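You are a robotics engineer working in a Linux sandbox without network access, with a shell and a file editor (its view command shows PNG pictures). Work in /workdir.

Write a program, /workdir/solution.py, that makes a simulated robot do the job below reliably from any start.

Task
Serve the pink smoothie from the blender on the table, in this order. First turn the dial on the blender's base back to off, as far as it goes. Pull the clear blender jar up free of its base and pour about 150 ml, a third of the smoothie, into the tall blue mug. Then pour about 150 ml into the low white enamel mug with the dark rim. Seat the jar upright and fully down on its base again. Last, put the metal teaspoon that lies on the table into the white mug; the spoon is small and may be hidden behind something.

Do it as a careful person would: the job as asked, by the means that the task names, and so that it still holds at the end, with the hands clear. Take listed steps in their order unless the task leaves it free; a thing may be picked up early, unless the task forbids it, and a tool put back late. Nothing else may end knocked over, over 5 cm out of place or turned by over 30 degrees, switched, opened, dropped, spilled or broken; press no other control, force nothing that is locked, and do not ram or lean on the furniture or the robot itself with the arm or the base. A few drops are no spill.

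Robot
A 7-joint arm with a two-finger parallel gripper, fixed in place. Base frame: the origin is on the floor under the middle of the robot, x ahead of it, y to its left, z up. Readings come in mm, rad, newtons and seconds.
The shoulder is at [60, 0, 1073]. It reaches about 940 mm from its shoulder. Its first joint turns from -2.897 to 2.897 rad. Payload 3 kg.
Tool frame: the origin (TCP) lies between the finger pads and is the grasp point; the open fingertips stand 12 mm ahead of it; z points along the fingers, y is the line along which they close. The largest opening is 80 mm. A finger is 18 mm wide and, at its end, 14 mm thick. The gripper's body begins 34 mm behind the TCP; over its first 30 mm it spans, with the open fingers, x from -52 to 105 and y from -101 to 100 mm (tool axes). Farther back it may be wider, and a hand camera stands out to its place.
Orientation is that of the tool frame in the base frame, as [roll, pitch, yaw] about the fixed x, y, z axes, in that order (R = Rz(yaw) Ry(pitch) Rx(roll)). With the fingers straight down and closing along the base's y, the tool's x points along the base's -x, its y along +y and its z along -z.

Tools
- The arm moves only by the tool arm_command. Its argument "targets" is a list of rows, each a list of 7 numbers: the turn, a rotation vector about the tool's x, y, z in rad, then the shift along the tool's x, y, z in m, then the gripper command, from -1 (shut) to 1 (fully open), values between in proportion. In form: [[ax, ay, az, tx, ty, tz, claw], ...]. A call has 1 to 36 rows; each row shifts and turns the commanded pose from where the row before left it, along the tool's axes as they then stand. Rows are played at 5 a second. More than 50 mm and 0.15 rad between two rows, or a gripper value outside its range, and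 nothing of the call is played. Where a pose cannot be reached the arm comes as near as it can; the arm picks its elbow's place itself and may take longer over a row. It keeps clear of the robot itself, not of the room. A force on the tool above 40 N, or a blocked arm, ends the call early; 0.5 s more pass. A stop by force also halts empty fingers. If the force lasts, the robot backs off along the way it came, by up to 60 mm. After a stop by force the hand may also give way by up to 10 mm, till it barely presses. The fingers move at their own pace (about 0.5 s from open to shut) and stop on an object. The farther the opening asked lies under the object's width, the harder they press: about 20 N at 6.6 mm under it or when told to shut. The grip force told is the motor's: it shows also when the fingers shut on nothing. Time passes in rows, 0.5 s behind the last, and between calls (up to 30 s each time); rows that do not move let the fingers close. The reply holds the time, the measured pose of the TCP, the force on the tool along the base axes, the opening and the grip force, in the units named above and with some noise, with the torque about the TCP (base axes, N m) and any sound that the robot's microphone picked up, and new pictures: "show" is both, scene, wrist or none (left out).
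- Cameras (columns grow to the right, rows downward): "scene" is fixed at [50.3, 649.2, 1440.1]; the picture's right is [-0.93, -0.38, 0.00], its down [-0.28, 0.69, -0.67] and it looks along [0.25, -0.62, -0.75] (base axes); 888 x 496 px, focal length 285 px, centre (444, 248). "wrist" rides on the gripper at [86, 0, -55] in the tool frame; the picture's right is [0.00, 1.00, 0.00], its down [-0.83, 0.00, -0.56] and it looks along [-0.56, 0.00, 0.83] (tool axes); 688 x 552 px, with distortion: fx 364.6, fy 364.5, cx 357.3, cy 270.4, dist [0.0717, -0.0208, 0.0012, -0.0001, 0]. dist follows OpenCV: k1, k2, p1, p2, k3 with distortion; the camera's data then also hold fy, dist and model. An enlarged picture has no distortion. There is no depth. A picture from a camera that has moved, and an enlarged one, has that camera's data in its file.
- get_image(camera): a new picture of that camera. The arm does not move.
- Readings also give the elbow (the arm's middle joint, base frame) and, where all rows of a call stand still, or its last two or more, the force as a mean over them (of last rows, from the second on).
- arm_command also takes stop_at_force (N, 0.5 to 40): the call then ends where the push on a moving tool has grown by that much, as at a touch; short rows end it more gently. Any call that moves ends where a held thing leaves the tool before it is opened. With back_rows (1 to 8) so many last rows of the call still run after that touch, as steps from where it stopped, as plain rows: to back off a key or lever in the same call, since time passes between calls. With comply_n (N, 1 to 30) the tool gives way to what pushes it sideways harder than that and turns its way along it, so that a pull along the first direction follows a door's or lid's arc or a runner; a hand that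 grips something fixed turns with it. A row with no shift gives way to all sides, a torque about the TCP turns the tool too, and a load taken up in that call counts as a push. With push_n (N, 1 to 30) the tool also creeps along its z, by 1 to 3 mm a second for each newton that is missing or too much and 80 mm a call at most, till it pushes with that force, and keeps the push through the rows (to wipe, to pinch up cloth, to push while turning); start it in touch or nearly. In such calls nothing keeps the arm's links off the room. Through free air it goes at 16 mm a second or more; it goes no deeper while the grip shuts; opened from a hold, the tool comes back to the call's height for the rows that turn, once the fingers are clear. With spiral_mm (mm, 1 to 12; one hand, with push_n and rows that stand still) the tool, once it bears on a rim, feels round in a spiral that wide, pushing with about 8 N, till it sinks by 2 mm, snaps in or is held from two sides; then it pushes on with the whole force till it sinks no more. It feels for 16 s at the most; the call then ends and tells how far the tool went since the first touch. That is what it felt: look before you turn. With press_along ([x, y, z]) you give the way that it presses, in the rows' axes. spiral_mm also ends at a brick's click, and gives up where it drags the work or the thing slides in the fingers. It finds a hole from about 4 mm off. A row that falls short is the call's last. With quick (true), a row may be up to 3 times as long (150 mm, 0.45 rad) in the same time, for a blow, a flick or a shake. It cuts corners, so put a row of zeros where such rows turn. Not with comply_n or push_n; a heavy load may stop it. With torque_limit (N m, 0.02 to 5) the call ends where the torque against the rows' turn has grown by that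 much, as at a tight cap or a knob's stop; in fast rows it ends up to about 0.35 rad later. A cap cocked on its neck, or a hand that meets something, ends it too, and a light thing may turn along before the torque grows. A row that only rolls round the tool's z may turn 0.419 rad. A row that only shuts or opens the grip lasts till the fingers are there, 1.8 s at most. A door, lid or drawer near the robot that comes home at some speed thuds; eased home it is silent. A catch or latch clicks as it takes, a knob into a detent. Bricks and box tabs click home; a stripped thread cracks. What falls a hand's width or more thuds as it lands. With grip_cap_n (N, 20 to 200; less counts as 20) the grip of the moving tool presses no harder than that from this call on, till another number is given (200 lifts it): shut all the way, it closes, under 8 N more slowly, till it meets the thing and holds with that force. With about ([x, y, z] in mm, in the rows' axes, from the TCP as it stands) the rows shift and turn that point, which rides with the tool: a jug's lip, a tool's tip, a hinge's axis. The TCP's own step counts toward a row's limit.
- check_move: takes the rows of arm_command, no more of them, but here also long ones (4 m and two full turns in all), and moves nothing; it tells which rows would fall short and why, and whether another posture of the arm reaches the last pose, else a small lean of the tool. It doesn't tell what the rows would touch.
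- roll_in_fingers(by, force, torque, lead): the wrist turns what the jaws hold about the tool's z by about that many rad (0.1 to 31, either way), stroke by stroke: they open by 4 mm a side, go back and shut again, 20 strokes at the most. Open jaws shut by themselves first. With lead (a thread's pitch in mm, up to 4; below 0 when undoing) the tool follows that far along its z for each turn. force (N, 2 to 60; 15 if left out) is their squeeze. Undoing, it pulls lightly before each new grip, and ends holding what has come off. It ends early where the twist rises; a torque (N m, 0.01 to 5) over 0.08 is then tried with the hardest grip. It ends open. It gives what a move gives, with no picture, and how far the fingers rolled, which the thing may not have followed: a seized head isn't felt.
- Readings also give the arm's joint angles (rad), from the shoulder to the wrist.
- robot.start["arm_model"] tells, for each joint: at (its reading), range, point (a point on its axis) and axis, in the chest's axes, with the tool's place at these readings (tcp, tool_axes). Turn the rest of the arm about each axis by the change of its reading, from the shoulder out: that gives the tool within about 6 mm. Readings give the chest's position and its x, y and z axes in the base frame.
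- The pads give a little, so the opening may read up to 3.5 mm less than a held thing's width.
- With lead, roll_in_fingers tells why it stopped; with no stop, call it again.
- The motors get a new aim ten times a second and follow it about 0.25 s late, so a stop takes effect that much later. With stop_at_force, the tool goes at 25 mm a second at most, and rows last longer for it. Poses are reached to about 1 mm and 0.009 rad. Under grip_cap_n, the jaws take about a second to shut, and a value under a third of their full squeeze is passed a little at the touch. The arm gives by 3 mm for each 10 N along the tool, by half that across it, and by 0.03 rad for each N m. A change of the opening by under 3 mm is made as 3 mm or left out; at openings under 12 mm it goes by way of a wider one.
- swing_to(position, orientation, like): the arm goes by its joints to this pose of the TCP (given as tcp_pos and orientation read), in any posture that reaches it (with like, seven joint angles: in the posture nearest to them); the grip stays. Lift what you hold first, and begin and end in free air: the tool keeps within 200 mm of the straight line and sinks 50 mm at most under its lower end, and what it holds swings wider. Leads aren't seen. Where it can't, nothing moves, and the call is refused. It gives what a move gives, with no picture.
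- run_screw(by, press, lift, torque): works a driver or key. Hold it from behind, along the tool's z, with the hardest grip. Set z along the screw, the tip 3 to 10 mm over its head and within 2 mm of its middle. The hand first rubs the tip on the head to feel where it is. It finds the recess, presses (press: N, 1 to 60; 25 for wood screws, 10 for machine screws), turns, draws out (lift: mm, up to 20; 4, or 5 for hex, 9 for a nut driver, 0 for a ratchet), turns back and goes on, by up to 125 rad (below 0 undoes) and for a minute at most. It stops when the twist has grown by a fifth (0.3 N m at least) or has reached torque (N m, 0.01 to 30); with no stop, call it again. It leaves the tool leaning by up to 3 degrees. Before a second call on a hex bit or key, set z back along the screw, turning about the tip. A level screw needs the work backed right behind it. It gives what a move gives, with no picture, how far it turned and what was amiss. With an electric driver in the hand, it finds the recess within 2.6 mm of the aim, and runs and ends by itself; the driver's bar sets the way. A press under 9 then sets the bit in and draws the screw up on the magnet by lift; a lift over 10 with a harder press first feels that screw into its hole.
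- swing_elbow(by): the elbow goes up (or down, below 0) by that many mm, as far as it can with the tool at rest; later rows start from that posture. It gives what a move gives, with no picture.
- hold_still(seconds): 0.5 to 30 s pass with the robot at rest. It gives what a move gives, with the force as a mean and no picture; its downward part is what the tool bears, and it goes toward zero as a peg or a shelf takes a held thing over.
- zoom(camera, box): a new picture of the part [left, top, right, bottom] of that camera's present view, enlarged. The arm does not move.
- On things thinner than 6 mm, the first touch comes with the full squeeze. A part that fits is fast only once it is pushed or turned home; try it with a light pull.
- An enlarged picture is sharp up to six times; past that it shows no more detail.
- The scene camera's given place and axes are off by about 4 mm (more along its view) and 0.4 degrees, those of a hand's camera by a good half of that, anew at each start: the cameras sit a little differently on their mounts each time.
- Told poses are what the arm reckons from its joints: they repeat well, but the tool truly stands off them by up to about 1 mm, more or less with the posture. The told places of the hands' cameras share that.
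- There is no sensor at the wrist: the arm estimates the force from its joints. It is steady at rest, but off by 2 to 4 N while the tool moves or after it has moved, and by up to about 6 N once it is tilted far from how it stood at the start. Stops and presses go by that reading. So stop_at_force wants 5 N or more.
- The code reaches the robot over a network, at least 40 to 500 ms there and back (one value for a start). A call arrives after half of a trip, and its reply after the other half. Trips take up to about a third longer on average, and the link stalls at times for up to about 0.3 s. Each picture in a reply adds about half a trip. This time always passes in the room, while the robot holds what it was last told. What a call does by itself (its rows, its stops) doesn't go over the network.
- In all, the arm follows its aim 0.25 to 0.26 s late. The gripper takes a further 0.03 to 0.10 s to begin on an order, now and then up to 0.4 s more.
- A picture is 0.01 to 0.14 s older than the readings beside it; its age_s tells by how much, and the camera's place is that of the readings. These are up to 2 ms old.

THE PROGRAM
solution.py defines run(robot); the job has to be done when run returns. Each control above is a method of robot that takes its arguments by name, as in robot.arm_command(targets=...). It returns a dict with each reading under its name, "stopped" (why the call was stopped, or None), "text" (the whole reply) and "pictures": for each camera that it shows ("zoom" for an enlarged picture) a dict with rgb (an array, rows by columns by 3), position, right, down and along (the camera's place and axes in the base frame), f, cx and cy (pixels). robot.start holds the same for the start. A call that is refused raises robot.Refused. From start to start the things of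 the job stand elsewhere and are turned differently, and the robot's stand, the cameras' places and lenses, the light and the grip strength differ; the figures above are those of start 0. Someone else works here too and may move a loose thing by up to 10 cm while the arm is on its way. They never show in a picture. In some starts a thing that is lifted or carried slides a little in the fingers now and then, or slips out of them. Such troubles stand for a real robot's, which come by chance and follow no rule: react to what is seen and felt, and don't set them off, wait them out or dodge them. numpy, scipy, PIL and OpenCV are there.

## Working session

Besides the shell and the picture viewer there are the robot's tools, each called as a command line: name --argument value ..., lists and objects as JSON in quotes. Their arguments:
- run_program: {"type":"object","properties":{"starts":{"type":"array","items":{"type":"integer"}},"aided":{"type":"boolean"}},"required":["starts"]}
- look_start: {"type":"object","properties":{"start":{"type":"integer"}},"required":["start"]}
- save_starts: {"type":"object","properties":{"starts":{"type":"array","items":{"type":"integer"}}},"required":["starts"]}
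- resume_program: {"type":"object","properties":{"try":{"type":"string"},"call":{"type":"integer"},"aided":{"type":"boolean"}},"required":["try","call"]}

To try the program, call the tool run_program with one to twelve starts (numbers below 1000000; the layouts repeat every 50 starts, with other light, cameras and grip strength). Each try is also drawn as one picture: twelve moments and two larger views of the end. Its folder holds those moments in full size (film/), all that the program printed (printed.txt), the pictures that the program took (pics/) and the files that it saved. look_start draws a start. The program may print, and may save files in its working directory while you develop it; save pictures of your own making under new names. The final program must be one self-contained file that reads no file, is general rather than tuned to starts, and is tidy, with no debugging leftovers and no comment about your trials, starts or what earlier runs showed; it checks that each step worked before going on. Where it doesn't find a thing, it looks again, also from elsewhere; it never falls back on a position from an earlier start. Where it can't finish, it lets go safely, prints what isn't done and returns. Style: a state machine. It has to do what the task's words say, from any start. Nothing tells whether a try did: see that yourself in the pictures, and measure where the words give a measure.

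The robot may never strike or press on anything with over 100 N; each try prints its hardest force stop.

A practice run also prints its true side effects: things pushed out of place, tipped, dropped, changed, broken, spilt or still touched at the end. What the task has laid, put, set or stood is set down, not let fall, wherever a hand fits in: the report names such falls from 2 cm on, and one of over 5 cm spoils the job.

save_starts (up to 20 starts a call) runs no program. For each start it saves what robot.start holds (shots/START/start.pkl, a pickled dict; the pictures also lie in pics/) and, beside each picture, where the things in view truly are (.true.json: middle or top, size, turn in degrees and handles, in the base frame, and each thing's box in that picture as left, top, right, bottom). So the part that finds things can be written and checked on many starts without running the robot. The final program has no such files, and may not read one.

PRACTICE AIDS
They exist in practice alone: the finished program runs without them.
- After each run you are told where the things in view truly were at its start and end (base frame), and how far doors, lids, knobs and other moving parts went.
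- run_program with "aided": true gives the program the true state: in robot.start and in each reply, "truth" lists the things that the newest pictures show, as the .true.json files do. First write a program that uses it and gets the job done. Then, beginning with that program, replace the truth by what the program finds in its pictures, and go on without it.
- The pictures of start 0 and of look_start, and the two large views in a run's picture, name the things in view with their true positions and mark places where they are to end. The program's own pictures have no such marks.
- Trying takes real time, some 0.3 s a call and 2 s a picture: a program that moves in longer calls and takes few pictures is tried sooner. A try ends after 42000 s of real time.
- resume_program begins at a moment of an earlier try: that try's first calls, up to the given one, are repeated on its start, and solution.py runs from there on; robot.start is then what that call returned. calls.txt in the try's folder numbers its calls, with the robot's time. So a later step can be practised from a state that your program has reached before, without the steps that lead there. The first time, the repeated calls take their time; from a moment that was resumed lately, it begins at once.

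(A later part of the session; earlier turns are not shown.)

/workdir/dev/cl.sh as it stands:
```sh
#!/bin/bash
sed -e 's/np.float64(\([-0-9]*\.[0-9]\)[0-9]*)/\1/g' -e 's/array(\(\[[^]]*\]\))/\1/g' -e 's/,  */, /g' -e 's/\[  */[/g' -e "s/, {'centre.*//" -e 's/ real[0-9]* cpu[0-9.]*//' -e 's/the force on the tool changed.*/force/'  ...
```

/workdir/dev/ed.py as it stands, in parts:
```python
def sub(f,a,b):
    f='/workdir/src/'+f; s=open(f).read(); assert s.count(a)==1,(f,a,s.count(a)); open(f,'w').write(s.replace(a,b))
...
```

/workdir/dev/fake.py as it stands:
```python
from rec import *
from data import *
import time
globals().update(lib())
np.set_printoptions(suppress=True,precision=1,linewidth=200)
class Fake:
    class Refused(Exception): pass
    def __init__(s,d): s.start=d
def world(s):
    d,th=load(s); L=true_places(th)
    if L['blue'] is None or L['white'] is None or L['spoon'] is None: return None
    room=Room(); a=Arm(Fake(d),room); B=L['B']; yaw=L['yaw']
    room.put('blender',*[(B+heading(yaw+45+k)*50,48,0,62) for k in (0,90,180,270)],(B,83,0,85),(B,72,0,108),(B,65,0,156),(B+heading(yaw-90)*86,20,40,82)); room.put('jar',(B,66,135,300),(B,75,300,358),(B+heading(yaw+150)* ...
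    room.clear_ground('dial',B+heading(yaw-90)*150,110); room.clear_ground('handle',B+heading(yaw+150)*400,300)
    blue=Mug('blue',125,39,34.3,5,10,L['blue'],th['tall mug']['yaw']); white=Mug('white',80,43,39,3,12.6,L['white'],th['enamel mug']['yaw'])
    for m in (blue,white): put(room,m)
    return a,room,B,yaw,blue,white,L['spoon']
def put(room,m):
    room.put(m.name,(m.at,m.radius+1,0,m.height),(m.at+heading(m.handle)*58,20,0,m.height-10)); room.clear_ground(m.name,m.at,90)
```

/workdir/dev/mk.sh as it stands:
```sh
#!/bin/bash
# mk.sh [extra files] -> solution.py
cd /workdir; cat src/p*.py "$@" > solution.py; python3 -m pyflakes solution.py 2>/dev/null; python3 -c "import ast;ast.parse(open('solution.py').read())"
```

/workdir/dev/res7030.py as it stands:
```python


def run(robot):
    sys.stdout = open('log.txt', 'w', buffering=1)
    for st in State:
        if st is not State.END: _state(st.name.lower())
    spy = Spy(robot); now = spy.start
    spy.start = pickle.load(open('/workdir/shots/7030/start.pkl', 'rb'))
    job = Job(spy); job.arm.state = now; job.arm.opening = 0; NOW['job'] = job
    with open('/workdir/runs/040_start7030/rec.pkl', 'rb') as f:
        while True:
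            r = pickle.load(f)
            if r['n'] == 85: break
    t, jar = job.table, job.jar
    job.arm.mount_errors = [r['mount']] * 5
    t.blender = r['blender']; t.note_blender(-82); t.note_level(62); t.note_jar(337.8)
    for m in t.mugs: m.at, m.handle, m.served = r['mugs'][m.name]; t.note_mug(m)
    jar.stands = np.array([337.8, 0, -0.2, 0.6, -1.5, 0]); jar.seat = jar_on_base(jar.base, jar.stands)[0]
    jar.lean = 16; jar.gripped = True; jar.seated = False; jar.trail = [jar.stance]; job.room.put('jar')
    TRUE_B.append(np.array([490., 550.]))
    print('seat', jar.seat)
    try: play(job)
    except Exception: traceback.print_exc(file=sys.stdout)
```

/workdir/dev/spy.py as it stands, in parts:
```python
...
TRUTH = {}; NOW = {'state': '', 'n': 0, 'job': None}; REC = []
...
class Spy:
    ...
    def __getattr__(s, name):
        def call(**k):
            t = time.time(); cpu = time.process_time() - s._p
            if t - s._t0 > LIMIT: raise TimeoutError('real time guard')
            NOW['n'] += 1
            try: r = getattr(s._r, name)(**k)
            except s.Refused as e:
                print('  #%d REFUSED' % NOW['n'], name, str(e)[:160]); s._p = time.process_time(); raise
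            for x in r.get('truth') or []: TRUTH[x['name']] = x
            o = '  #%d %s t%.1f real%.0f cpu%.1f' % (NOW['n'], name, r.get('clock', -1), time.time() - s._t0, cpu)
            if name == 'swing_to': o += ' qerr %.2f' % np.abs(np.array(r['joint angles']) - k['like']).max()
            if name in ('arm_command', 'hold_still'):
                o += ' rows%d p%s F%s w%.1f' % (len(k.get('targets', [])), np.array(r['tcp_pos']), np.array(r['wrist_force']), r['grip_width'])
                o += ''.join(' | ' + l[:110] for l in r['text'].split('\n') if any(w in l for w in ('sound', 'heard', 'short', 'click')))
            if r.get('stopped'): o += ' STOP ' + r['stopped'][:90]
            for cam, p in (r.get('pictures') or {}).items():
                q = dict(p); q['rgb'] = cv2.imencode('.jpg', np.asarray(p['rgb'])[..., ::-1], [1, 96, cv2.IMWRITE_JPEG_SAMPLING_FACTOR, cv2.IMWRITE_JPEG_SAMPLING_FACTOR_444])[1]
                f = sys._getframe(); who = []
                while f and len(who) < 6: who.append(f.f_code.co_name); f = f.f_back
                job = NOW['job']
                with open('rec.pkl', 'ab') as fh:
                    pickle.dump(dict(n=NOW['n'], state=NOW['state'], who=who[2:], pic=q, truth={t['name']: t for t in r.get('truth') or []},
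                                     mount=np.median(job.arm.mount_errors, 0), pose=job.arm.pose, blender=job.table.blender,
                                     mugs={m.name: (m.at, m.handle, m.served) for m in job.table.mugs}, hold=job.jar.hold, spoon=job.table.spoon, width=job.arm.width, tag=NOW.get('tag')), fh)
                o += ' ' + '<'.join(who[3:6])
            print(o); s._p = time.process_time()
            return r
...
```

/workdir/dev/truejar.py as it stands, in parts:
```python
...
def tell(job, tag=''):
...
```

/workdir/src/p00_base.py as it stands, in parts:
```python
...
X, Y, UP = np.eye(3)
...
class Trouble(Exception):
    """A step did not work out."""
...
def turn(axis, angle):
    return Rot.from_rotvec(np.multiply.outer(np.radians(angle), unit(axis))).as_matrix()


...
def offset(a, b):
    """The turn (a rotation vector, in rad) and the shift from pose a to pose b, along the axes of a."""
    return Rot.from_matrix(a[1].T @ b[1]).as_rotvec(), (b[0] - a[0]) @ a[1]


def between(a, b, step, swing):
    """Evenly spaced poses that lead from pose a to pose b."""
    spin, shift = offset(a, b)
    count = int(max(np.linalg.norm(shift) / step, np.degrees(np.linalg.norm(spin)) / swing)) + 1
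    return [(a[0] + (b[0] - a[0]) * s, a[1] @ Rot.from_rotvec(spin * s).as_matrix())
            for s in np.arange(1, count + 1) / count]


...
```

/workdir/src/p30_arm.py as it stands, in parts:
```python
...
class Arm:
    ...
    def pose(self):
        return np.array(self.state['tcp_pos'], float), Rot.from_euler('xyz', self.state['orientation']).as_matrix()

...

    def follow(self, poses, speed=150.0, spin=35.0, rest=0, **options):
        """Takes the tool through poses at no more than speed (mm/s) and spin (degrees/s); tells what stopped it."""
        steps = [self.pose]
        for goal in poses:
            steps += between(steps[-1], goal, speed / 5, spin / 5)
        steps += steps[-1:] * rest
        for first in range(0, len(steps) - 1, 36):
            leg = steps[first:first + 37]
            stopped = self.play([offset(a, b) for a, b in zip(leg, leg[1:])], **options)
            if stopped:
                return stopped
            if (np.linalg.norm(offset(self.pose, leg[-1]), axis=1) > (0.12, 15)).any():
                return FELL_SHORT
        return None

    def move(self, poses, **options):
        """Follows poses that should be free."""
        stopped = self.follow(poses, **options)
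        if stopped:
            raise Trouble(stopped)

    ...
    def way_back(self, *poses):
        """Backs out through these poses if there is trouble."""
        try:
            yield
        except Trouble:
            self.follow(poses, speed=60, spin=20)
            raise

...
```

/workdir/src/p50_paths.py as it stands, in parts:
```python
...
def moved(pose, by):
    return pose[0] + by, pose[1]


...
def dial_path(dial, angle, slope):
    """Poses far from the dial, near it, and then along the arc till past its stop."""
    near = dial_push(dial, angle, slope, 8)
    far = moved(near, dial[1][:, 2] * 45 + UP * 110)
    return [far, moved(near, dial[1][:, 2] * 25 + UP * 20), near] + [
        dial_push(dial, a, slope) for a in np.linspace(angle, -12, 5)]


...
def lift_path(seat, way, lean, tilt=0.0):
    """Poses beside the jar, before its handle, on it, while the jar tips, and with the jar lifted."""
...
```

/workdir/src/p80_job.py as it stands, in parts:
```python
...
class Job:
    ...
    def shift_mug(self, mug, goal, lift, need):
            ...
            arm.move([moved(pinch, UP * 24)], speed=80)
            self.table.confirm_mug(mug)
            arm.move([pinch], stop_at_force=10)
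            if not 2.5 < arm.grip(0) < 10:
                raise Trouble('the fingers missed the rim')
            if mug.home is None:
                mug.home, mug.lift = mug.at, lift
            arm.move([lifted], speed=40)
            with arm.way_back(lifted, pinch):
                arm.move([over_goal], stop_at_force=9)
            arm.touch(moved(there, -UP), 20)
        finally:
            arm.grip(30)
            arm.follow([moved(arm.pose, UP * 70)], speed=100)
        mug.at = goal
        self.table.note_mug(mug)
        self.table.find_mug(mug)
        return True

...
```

```bash
cd /workdir; for f in runs/03[19]_start*/log.txt runs/040_start*/log.txt; do awk -v f=$(echo $f | sed 's/runs.//;s/.log.txt//') '/== LIFT_JAR/{c=1;next} c==1{a=$0;c=2;next} c==2{print f, a, "||", $0; c=0}' $f | sed 's/arm_command//g; s/real[0-9]* cpu[0-9.]*//g; s/ t[0-9.]* / /g' | cut -c1-210; done; cat runs/044_start7030/log.txt | cut -c1-260 | head -60
```

```text
031_start3003   #82   rows16 p[ 437.1  471.  1064.4] F[-6.6  2.4 -3.5] w16.0 ||   #83   rows11 p[ 439.3  470.3 1128.2] F[ -1.1  -0.5 -13.9] w16.0
031_start3007   #80   rows16 p[ 522.  -387.6 1064.1] F[ 1.2  2.5 -5.8] w16.0 ||   #81   rows11 p[ 522.3 -387.7 1128.1] F[  0.   -0.1 -12.4] w16.0
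031_start3015   #84   rows16 p[ 437.9  471.  1064. ] F[-7.1  2.5  0.1] w16.0 ||   #85   rows11 p[ 439.7  468.9 1128.9] F[-0.4 -0.8 -8.9] w16.0
031_start4005   #45   rows16 p[ 437.3  570.8 1065.2] F[-9.7  6.6  2.1] w15.8 ||   #46   rows11 p[ 439.9  568.2 1128.5] F[-3.   5.1 -6.3] w15.8
031_start4008   #82   rows16 p[ 437.5  471.2 1064.8] F[-5.7  2.8 -2.5] w16.1 ||   #83   rows11 p[ 436.3  471.2 1127.9] F[-0.7  1.  -9.3] w16.1
031_start4016   #84   rows16 p[ 471.7 -438.  1064.7] F[6.3 6.5 0.8] w16.0 ||   #85   rows11 p[ 470.8 -438.5 1129.5] F[ 2.4 -0.8 -8.7] w16.0
031_start4018   #44   rows16 p[ 471.8 -437.2 1065.1] F[2.  5.5 1.6] w15.9 ||   #45   rows11 p[ 471.  -438.7 1127.6] F[ 0.1  0.2 -7.9] w15.9
031_start4020   #47   rows16 p[ 438.4  521.9 1064.7] F[-7.9  2.2  0.5] w15.9 ||   #48   rows11 p[ 439.3  519.  1129.6] F[ -3.2  -1.8 -10.2] w15.9
031_start4021   #106   rows16 p[ 437.6  571.2 1065.1] F[-6.   1.8  0. ] w16.0 ||   #107   rows11 p[ 439.3  569.7 1129.1] F[-1.4 -0.8 -6.5] w16.0
031_start4026   #84   rows16 p[ 438.8  570.8 1066. ] F[-6.4  1.4 -1. ] w16.0 ||   #85   rows11 p[ 438.7  570.  1126.6] F[-1.4 -0.4 -9.6] w16.0
031_start4027   #48   rows16 p[ 438.5  471.3 1064.9] F[-3.9  3.7  0.3] w16.1 ||   #49   rows11 p[ 438.   471.3 1130.1] F[-0.1 -1.8 -9.4] w16.1
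031_start4033   #48   rows16 p[ 438.1  471.5 1065.5] F[-5.9  0.6 -4. ] w15.9 ||   #49   rows11 p[ 437.8  472.1 1129.2] F[ -0.2  -1.5 -10.5] w15.9
039_start6001   #83   rows16 p[ 437.2  472.5 1064.8] F[-3.9  3.6 -1.5] w16.0 ||   #84   rows11 p[ 439.3  469.9 1129. ] F[ 1.6  1.2 -9.7] w16.0
039_start6002   #111   rows16 p[ 436.1  472.3 1064.2] F[-8.6  2.3 -3.6] w15.9 ||   #112   rows11 p[ 436.6  474.  1128.8] F[ -4.8  -2.2 -10.9] w15.9
039_start6004   #86   rows16 p[ 437.3  471.7 1064.4] F[-9.4  3.  -8.3] w16.1 ||   #87   rows11 p[ 438.3  470.1 1127.8] F[ -3.6  -0.6 -16.8] w16.1
039_start6009   #82   rows16 p[ 437.8  472.6 1064.9] F[-12.4   1.7  -4.6] w16.0 ||   #83   rows11 p[ 439.2  470.7 1127.9] F[ -5.4  -2.  -14.2] w16.0
039_start6011   #104   rows16 p[ 522.5 -437.7 1064.7] F[ 2.7 12.9 -1. ] w16.0 ||   #105   rows11 p[ 519.4 -438.7 1129.6] F[ 2.1  3.7 -6.5] w16.0
039_start6012   #46   rows16 p[ 471.6 -438.5 1065.3] F[4.9 9.2 1.2] w15.9 ||   #47   rows11 p[ 470.1 -438.8 1128.7] F[ 2.8  2.1 -9.8] w15.9
039_start6013   #84   rows16 p[ 521.8 -387.4 1064.9] F[-0.7  9.9  0.4] w16.0 ||   #85   rows11 p[ 520.4 -389.1 1128.2] F[-3.6  1.9 -7.2] w16.0
039_start6019   #86   rows16 p[ 436.6  471.4 1063.6] F[-5.8  2.9 -6. ] w16.0 ||   #87   rows11 p[ 436.5  471.9 1130.1] F[ -0.7  -0.5 -12.8] w16.0
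039_start6022   #84   rows16 p[ 437.   472.5 1064.7] F[-5.9  1.7 -1.5] w16.1 ||   #85   rows11 p[ 437.6  470.2 1129.2] F[ -0.4   0.2 -10.4] w16.1
039_start6025   #85   rows16 p[ 438.2  472.  1064.7] F[-3.4  1.6 -2.1] w16.1 ||   #86   rows11 p[ 440.   471.9 1128.2] F[  3.9  -0.7 -11.4] w16.1
039_start6029   #85   rows16 p[ 438.4  471.2 1064.5] F[-3.4 -0.7 -1.3] w16.0 ||   #86   rows11 p[ 437.7  471.3 1127.7] F[ 2.5 -1.5 -8.2] w16.0
039_start6035   #85   rows16 p[ 438.1  471.2 1064.5] F[-4.3  5.3 -4. ] w16.0 ||   #86   rows11 p[ 438.8  469.9 1127.7] F[  0.7   3.1 -10.7] w16.0
040_start7000   #85   rows16 p[ 436.3  521.2 1063.8] F[-5.9  1.9  0.5] w16.1 ||   #86   rows11 p[ 437.2  520.2 1130. ] F[-0.1 -1.1 -7.8] w16.1
040_start7006   #49   rows16 p[ 436.2  472.1 1064.1] F[-7.5  4.7 -1.1] w15.9 ||   #50   rows11 p[ 438.9  469.4 1128.4] F[-0.7  0.2 -9.6] w15.9
040_start7006   #84   rows8 p[ 434.1  473.2 1067.1] F[-0.8  1.3 -7. ] w15.9 ||   #85   rows11 p[ 431.7  474.8 1131.8] F[-0.1  0.4 -7.6] w15.9
040_start7010   #85   rows16 p[ 435.9  476.  1064.5] F[-7.5  3.3 -4.6] w16.0 ||   #86   rows11 p[ 439.   472.7 1128.2] F[  0.8   1.  -11.7] w16.0
040_start7014   #81   rows16 p[ 521.3 -387.5 1064.6] F[ 1.3 10.2 -0.8] w16.0 ||   #82   rows11 p[ 520.5 -388.1 1127.8] F[-1.8  6.  -9.5] w16.0
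040_start7017   #82   rows16 p[ 438.   522.3 1064.9] F[-7.2  0.2  2.4] w16.0 ||   #83   rows11 p[ 438.6  519.6 1128.4] F[ 0.  -1.8 -4.5] w16.0
040_start7017   #119   rows16 p[ 437.6  524.  1064.2] F[-6.3  0.8  1.5] w16.0 ||   #120   rows11 p[ 437.4  523.2 1127.6] F[-0.6 -2.6 -5.6] w16.0
040_start7023   #120   rows16 p[ 436.6  572.1 1064.3] F[-5.7 -3.5 -2.6] w16.0 ||   #121   rows11 p[ 438.1  569.7 1128.4] F[-2.3 -2.  -7. ] w16.0
040_start7024   #103   rows16 p[ 437.4  470.9 1064. ] F[-7.   2.3 -2.9] w16.1 ||   #104   rows11 p[ 438.6  470.2 1126.8] F[ -1.1   1.4 -11.3] w16.1
040_start7030   #83   rows16 p[ 432.8  573.7 1058.8] F[-6.5  5.6 -8.9] w15.1 ||   #84   rows12 p[ 438.   569.9 1133.7] F[ 1.6  0.9 -9.4] w16.2
040_start7030   #100   rows16 p[ 447.1  578.9 1064.2] F[-8.3  6.6 -3.7] w16.0 ||   #101   rows13 p[ 451.2  575.1 1143.6] F[ 3.4  1.7 -8.8] w16.0
040_start7030   #109   rows8 p[ 439.2  567.2 1079.6] F[ 1.5  2.6 -9.5] w16.0 ||   #110   rows12 p[ 439.1  565.6 1147.5] F[ 2.5  0.7 -8.9] w16.0
040_start7030   #118   rows16 p[ 439.8  569.6 1072.2] F[-1.3  2.8 -1. ] w16.0 ||   #119   rows12 p[ 440.9  569.3 1142. ] F[ 1.   1.3 -9.3] w16.0
040_start7030   #139   rows18 p[ 440.4  534.4 1073.1] F[-8.   3.1 -4. ] w16.0 ||   #140   rows13 p[ 444.   530.6 1147.2] F[  3.7   2.2 -10.5] w16.0
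040_start7031   #85   rows16 p[ 437.4  470.6 1064.1] F[-7.2  1.4  2.5] w16.0 ||   #86   rows11 p[ 440.9  469.1 1128.7] F[-2.2 -0.5 -6.8] w16.0
040_start7032   #85   rows16 p[ 438.8  471.4 1065.6] F[-2.3  5.3 -1.4] w16.0 ||   #86   rows11 p[ 437.6  472.7 1127.3] F[  1.1   4.1 -10. ] w16.0
040_start7034   #47   rows16 p[ 437.2  470.8 1064.5] F[-5.1  3.2 -3.4] w16.0 ||   #48   rows11 p[ 438.3  470.  1129. ] F[  1.7  -1.8 -11.2] w16.0
040_start7034   #82   rows8 p[ 436.   472.  1067.8] F[ 0.3  0.  -7.3] w16.0 ||   #83   rows11 p[ 432.6  473.3 1132. ] F[ 2.4 -0.8 -7.2] w16.0
seat [490.3 548.9 895.2]
[1.189, 0.845, 0.276, 1.525, -1.798, 2.046, -0.853] 25.4
  #1 get_image t-1.0 real3 cpu0.3 play<run<<module>
   > TRUE  tilt 0.3 far/near (49,-1) (-50,-0) y-0 | pinch h124.8 d-2.8 rel 16.3 lean 16.1 | model (-52,-65) (-132,-7) y-0
  #2 arm_command t147.7 real13 cpu0.0 rows16 p[ 432.7  574.1 1058.6] F[-6.5  5.8 -9.1] w15.3
clock: 147.7
tcp_pos: [432.7, 574.1, 1058.6]
orientation: [0.009, -1.113, 2.754]
wrist_force: [-6.5, 5.8, -9.1]
ft_torque: [1.06, 1.96, -0.21]
grip_width: 15.3
finger_force: 25.9
joint angles: [1.189, 0.796, 0.169, 1.585, -1.922, 2.053, -0.878]
elbow: [152.9, 267.1, 1236.0]
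joints allow a turn about the tool's z of: [3.316, -2.793]
chest position: [0.0, 0.3, 1073.0]
chest axes: [[1.0, 0.0, 0.0001], [0.0, 1.0, -0.0003], [-0.0001, 0.0003, 1.0]]
goal [ 439.4  570.6 1064. ] 30.42099
  #3 get_image t-1.0 real14 cpu0.0 play<run<<module>
   > TRUE  tilt 4.1 far/near (70,11) (-29,18) y-0 | pinch h143.9 d-13.3 rel 30.3 lean 26.2 | model (22,-13) (-67,30) y0
  #4 get_image t-1.0 real16 cpu0.0 run<<module><_run_code
{'name': 'cordless blender', 'centre': [499.0, 546.0, 846.0], 'size': [168.0, 168.0, 156.0], 'yaw': 8.0, 'tilt': 6, 'foot_top_z': [757.0, 936.0]} {'name': 'blender dial', 'centre': [509.0, 460.0, 825.0], 'handles': [[510.0, 454.0, 825.0]], 'moves': 'turns', 'a
  #5 hold_still t150.2 real21 cpu0.0 rows0 p[ 433.   574.  1058.7] F[-6.8  6.7 -8.8] w15.3
  #6 get_image t-1.0 real22 cpu0.0 play<run<<module>
   > TRUE  tilt 4.1 far/near (70,11) (-29,18) y-0 | pinch h144.1 d-13.6 rel 30.3 lean 26.2 | model (22,-13) (-67,30) y0
  #7 arm_command t154.0 real31 cpu0.0 rows12 p[ 438.2  570.1 1134.4] F[ 3.2  0.7 -9.6] w15.8
clock: 154.0
tcp_pos: [438.2, 570.1, 1134.4]
orientation: [-0.005, -0.965, 2.761]
wrist_force: [3.2, 0.7, -9.6]
ft_torque: [0.41, 0.28, -0.04]
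grip_width: 15.8
finger_force: 24.7
joint angles: [1.199, 0.702, 0.117, 1.632, -2.046, 2.091, -0.965]
elbow: [148.0, 251.9, 1262.1]
joints allow a turn about the tool's z of: [3.142, -2.618]
chest position: [0.3, 0.2, 1073.0]
chest axes: [[1.0, 0.0, -0.0002], [0.0, 1.0, -0.0002], [0.0002, 0.0002, 1.0]]
  #8 get_image t-1.0 real32 cpu0.0 play<run<<module>
   > TRUE  tilt 13.7 far/near (70,63) (-26,87) y-2 | pinch h143.6 d8.8 rel 48.4 lean 34.7 | model (54,77) (-41,106) y-0
  #9 get_image t-1.0 real35 cpu0.0 run<<module><_run_code
{'name': 'cordless blender', 'centre': [491.0, 549.0, 838.0], 'size': [168.0, 168.0, 156.0], 'yaw': 8.0, 'tilt': 0, 'foot_top_z': [760.0, 916.0]} {'name': 'blender dial', 'centre': [504.0, 462.0, 821.0], 'handles': [[505.0, 456.0, 821.0]], 'moves': 'turns', 'a
```

```bash
cd /workdir; cat > tmp/t3.py <<'E'
def play(job):
    jar, arm = job.jar, job.arm
    tell(job)
    way, tilt = jar.stands[:2]; at, facing = arm.pose
    first, *path = lift_path(jar.seat, way, np.degrees(np.arcsin(facing[2, 2])), max(tilt, 0))[2:]
    *tipping, lifted = (moved(pose, at - first[0]) for pose in path)
    steps = [arm.pose]
    for goal in tipping: steps += between(steps[-1], goal, 5, 12 / 5)
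    for k in range(0, len(steps) - 1, 2):
        arm.play([offset(a, b) for a, b in zip(steps[k:k + 2], steps[k + 1:k + 3])])
        goal = steps[min(k + 2, len(steps) - 1)]
        print('err', (arm.pose[0] - goal[0]) @ turn(UP, way), np.degrees(offset(goal, arm.pose)[0]), np.array(arm.state['wrist_force']) @ turn(UP, way), np.array(arm.state['ft_torque']) @ turn(UP, way))
        tell(job)
    arm.call('get_image', camera='scene'); print(TRUTH.get('cordless blender'))
E
dev/mk.sh dev/spy.py dev/truejar.py dev/res7030.py tmp/t3.py
```

```text
(no output)
```

resume_program --try "040_start7030" --call 82 --aided true

```text
start 7030: the program ran to its end; ended at 157 s after 18 calls; force stops 0; side effects: blender jar is still touched; picture: runs/045_start7030/film.png
truly, at the start (base frame, mm): blender dial middle [502.0, 463.0, 821.0], turned to 60.0 degrees (shut 0.0, open 60.0); blender jar middle [476.0, 548.0, 1006.0], turned 8.0 degrees; tall mug middle [338.0, 379.0, 823.0], turned -24.0 degrees; enamel mug middle [299.0, 642.0, 800.0], turned -37.0 degrees; coffee spoon middle [454.0, 361.0, 767.0], turned 105.0 degrees
truly, at the end (base frame, mm): blender dial middle [502.0, 463.0, 821.0], turned to 0.0 degrees (shut 0.0, open 60.0); blender jar middle [510.0, 535.0, 1022.0], turned 10.0 degrees; tall mug middle [336.0, 385.0, 823.0], turned -18.0 degrees; enamel mug middle [299.0, 642.0, 800.0], turned -37.0 degrees; coffee spoon middle [454.0, 361.0, 767.0], turned 105.0 degrees; cordless blender middle [490.0, 550.0, 838.0], turned 8.0 degrees; white cap middle [685.0, 765.0, 1029.0], turned 20.0 degrees; lid middle [765.0, 565.0, 988.0], turned 50.0 degrees; blender lid middle [485.0, 760.0, 777.0], turned 0.0 degrees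; clear bag middle [665.0, 475.0, 808.0]; napkin ring middle [639.0, 475.0, 777.0], turned 0.0 degrees; gallon jug middle [680.0, 777.0, 891.0], turned 20.0 degrees; vinegar bottle middle [765.0, 565.0, 876.0], turned 50.0 degrees; napkin ring middle [691.0, 475.0, 777.0], turned 0.0 degrees; red cap middle [850.0, 515.0, 935.0], turned 16.0 degrees
truly, parts that move: blender dial turns from 0 (shut) to 60 (open) degrees: 60 at the start, 0 to 60 on the way, 0 at the end
```

```bash
cd /workdir; grep -v '#' runs/045_start7030/log.txt | cut -c1-200
```

```text
seat [490.3 548.9 895.2]
   > TRUE  tilt 0.3 far/near (49,-1) (-50,-0) y-0 | pinch h124.8 d-2.8 rel 16.3 lean 16.1 | model (-52,-65) (-132,-7) y-0
err [-0.  -0.2 -0.6] [-0.1 -0.4  0.1] [-0.   0.3 -2.7] [0.3 0.  0. ]
   > TRUE  tilt 2.2 far/near (50,0) (-49,4) y-0 | pinch h124.9 d-3.1 rel 19.7 lean 17.5 | model (-42,-58) (-124,-2) y0
err [ 0.2 -0.6 -0.9] [ 0.3 -0.4  0.1] [ 2.7  2.9 -3.7] [ 0.4  0.  -0.1]
   > TRUE  tilt 5.3 far/near (49,-1) (-50,8) y-0 | pinch h124.5 d-2.9 rel 24.5 lean 19.2 | model (-31,-50) (-114,4) y-0
err [-0.1 -0.7 -0.7] [ 0.5 -0.3  0. ] [ 0.9  3.4 -2.9] [ 0.3 -0.  -0.1]
   > TRUE  tilt 7.8 far/near (48,-1) (-50,13) y-1 | pinch h125.0 d-2.8 rel 29.0 lean 21.2 | model (-18,-41) (-103,9) y-1
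err [-0.6 -0.1 -1. ] [ 0.3 -0.5  0.4] [ 0.3  2.4 -2.4] [0.3 0.1 0.1]
   > TRUE  tilt 9.9 far/near (48,1) (-50,18) y-0 | pinch h124.8 d-3.4 rel 32.7 lean 22.8 | model (-8,-34) (-94,15) y1
err [-0.8 -0.5 -0.1] [ 0.5 -0.4  0.1] [-3.7  2.2  0.8] [ 0.3  0.2 -0.3]
   > TRUE  tilt 12.9 far/near (47,-0) (-50,22) y-0 | pinch h125.4 d-2.9 rel 37.5 lean 24.6 | model (5,-25) (-83,21) y-1
err [-0.5  0.1  0.7] [ 0.2 -0.1  0.2] [-1.6  1.8  1. ] [ 0.2  0.  -0.1]
   > TRUE  tilt 15.7 far/near (45,0) (-50,27) y-0 | pinch h125.9 d-3.3 rel 42.3 lean 26.7 | model (18,-16) (-72,26) y0
err [-1.6  0.2  0.6] [ 0.4 -0.4  0.1] [-2.7  1.8  0.9] [ 0.3 -0.   0.1]
   > TRUE  tilt 17.4 far/near (46,1) (-48,31) y0 | pinch h126.1 d-2.7 rel 45.7 lean 28.2 | model (28,-9) (-63,31) y0
err [-1.9 -0.2  0.7] [ 0.1 -0.5  0.2] [-2.1  1.4  0.8] [0.3 0.2 0.1]
   > TRUE  tilt 20.2 far/near (44,1) (-49,35) y0 | pinch h126.1 d-2.8 rel 50.1 lean 29.9 | model (39,-2) (-53,36) y0
{'name': 'cordless blender', 'centre': [490.0, 550.0, 838.0], 'size': [168.0, 168.0, 156.0], 'yaw': 8.0, 'tilt': 0, 'foot_top_z': [760.0, 916.0]}
```

```bash
cd /workdir; grep -H -E "^(LIFT_JAR|POUR|SEAT_JAR|RELEASE_JAR|GRIP_JAR):" runs/0[234]*_start*/log.txt runs/0[234]*_start*/printed.txt 2>/dev/null | sed 's/runs.//' | cut -c1-170; cat dev/h25.py
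```

```text
020_start22/log.txt:POUR: the jar slid in the fingers
020_start22/log.txt:POUR: the jar slid in the fingers
020_start22/log.txt:LIFT_JAR: the jar slid in the fingers
020_start22/log.txt:LIFT_JAR: the jar slid in the fingers
022_start15/log.txt:GRIP_JAR: the handle points another way
022_start15/log.txt:GRIP_JAR: the handle points another way
024_start501/log.txt:LIFT_JAR: the held thing left the tool
024_start552/log.txt:LIFT_JAR: the held thing left the tool
024_start603/log.txt:LIFT_JAR: the held thing left the tool
024_start654/log.txt:LIFT_JAR: the held thing left the tool
024_start705/log.txt:LIFT_JAR: the held thing left the tool
024_start756/log.txt:LIFT_JAR: the held thing left the tool
024_start807/log.txt:LIFT_JAR: the held thing left the tool
024_start807/log.txt:LIFT_JAR: stopped in row 4: the held thing left the tool; the commanded pose is now the measured one
024_start807/log.txt:RELEASE_JAR: the jar does not stand as expected
024_start807/log.txt:GRIP_JAR: stopped in row 1: the force on the tool changed by as much as was asked; the commanded pose now lies on the row's line, as far along as the
024_start807/log.txt:GRIP_JAR: stopped in row 1: the force on the tool changed by as much as was asked; the commanded pose now lies on the row's line, as far along as the
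024_start807/log.txt:GRIP_JAR: stopped in row 1: the force on the tool changed by as much as was asked; the commanded pose now lies on the row's line, as far along as the
024_start807/log.txt:GRIP_JAR: stopped in row 1: the force on the tool changed by as much as was asked; the commanded pose now lies on the row's line, as far along as the
024_start807/log.txt:GRIP_JAR: stopped in row 1: the force on the tool changed by as much as was asked; the commanded pose now lies on the row's line, as far along as the
024_start807/log.txt:GRIP_JAR: stopped in row 1: the force on the tool changed by as much as was asked; the commanded pose now lies on the row's line, as far along as the
024_start858/log.txt:LIFT_JAR: the held thing left the tool
024_start858/log.txt:LIFT_JAR: the jar slid in the fingers
024_start858/log.txt:LIFT_JAR: the jar slid in the fingers
025_start562/log.txt:LIFT_JAR: the held thing left the tool
025_start562/log.txt:LIFT_JAR: stopped in row 11: the held thing left the tool; the commanded pose is now the measured one
025_start615/log.txt:LIFT_JAR: the held thing left the tool
025_start661/log.txt:LIFT_JAR: the held thing left the tool
025_start756/log.txt:LIFT_JAR: the held thing left the tool
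025_start807/log.txt:LIFT_JAR: the held thing left the tool
025_start807/log.txt:LIFT_JAR: stopped in row 4: the held thing left the tool; the commanded pose is now the measured one
025_start858/log.txt:LIFT_JAR: the held thing left the tool
025_start913/log.txt:LIFT_JAR: the held thing left the tool
025_start964/log.txt:LIFT_JAR: the held thing left the tool
040_start7017/log.txt:POUR: there is no room to pour into the white mug
040_start7024/log.txt:GRIP_JAR: the handle points another way
040_start7030/log.txt:LIFT_JAR: the jar slid in the fingers
040_start7030/log.txt:SEAT_JAR: the jar does not stand as expected
040_start7030/log.txt:SEAT_JAR: the jar does not stand as expected
040_start7030/log.txt:LIFT_JAR: the jar slid in the fingers
040_start7030/log.txt:LIFT_JAR: the jar slid in the fingers
040_start7030/log.txt:LIFT_JAR: the jar slid in the fingers
040_start7030/log.txt:SEAT_JAR: the jar does not stand as expected
040_start7030/log.txt:SEAT_JAR: the jar does not stand as expected
040_start7030/log.txt:SEAT_JAR: the jar does not stand as expected
040_start7030/log.txt:LIFT_JAR: the jar is not in the hand as expected
040_start7030/log.txt:SEAT_JAR: the jar does not stand as expected
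040_start7030/log.txt:SEAT_JAR: the jar does not stand as expected
040_start7030/log.txt:SEAT_JAR: the jar does not stand as expected
import re,glob,numpy as np
from fake import *
def nums(l): return [float(x) for x in re.findall(r'-?\d+\.?\d*(?:e-?\d+)?',l.replace('float64',''))]
for f in sorted(glob.glob('/workdir/runs/039_start*/log.txt')):
    L=open(f).read().split('\n'); seq=[]; meas={m:int(v) for m,v in re.findall(r"measure_serving \('(\w+)', 'reckoned \d+', 'measured', (\d+)",'\n'.join(L))}
    for i,l in enumerate(L):
        if '> check_hold' in l and 'tip' in L[i-1]:
            v=nums(l.split('{')[0]); tot=propped_lean(v[0],v[1])+v[2]; seq.append((v[10],tot,v[0],v[1],v[3]))
        if '> tip' in l:
            m=l.split("'")[1]; v=nums(l); last=v[2]
            print(f[-12:-8],'%5s last %.1f'%(m,last),' | '.join('%+.1f L%.1f d%+.1f'%(s[0]-last,s[1],s[3]) for s in seq),' reck %.0f meas %s'%(v[-1],meas.get(m))); seq=[]
```

```bash
cd /workdir; cat dev/ed.py dev/nopour.py dev/nojar.py; grep -n "stained\|\.seat\b" src/*.py; dev/py.sh - <<'E'
from ed import *
# dial arc
sub('p50_paths.py',"np.linspace(angle, -12, 5)","np.linspace(angle, -25, 6)")
# mug slipping out on the way
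sub('p80_job.py',"""            with arm.way_back(lifted, pinch):
                arm.move([over_goal], stop_at_force=9)
""","""            stopped = arm.follow([over_goal], stop_at_force=9)
            if stopped:
                if arm.width > 2.5:
                    arm.follow([lifted, pinch], speed=60, spin=20)
                raise Trouble(stopped)
""")
# follow in short calls
sub('p30_arm.py','''    def follow(self, poses, speed=150.0, spin=35.0, rest=0, **options):
        """Takes the tool through poses at no more than speed (mm/s) and spin (degrees/s); tells what stopped it."""
''','''    def follow(self, poses, speed=150.0, spin=35.0, rest=0, rows=36, leeway=0.12, **options):
        """Takes the tool through poses at no more than speed (mm/s) and spin (degrees/s); tells what stopped it.

        After so many rows at a time, it stops if the tool is turned off its path by more than a leeway (rad).
        """
''')
sub('p30_arm.py',"""        for first in range(0, len(steps) - 1, 36):
            leg = steps[first:first + 37]
""","""        for first in range(0, len(steps) - 1, rows):
            leg = steps[first:first + rows + 1]
""")
sub('p30_arm.py',"> (0.12, 15))","> (leeway, 15))")
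E
```

```text
def sub(f,a,b):
    f='/workdir/src/'+f; s=open(f).read(); assert s.count(a)==1,(f,a,s.count(a)); open(f,'w').write(s.replace(a,b))
def cut(f,a,b,new):
    f='/workdir/src/'+f; s=open(f).read(); i=s.index(a); j=s.index(b,i) if b else len(s); open(f,'w').write(s[:i]+new+s[j:])
def _pour(self, mug):
    start = self.stance; ways = start[3] + np.arange(-70, 101, 5)
    margin = self.pour_room(mug, start, self.arm.joints[None], ways)[0]
    if margin.max() < 5: raise Trouble(f'there is no room to pour into the {mug.name} mug')
    margin = np.minimum(margin, np.convolve(np.clip(margin, -20, 35), np.ones(3) / 3, 'same'))
    way = ways[np.argmax(margin - 0.05 * np.abs(ways - start[3]))]
    high = np.r_[mug.at[:2], CARRY_HEIGHT, way, 35]
    self.trail.append(high); self.carry([high]); self.check_hold(); mug.served = 150; self.carry_back()
Jar.pour = _pour
Job.check_servings = lambda self: State.GRIP_JAR if self.thirsty else State.PICK_SPOON
metal_in_smoothie = lambda *a: 100 * (TRUTH['coffee spoon']['centre'][2] > 800)
LIMIT = 3600
glimpse_mug = lambda *a: 1
Job.grip_jar = lambda self: State.PICK_SPOON
LIMIT = 2400
metal_in_smoothie = lambda *a: 100 * (TRUTH["coffee spoon"]["centre"][2] > 800)
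glimpse_mug = lambda *a: 1
src/p40_find.py:16:    stained: bool = False
src/p40_find.py:119:    rough, fine = (rim_score(picture, mug, near, g, not (tinted or mug.stained)) for g in (gap + 1, gap))
src/p70_jar.py:18:        self.seat = None  # the place of its foot when it is fully down
src/p70_jar.py:122:        if self.seat is None:
src/p70_jar.py:123:            self.seat = jar_on_base(self.base, self.stands)[0]
src/p70_jar.py:130:        first, *path = lift_path(self.seat, way, np.degrees(np.arcsin(facing[2, 2])), max(tilt, 0))[2:]
src/p70_jar.py:196:        mug.stained = True
src/p70_jar.py:220:        seat = self.seat + heading(way) * self.nudge
src/p70_jar.py:235:        path = lift_path(self.seat, self.table.jar_way, self.lean)[:1:-1]
```

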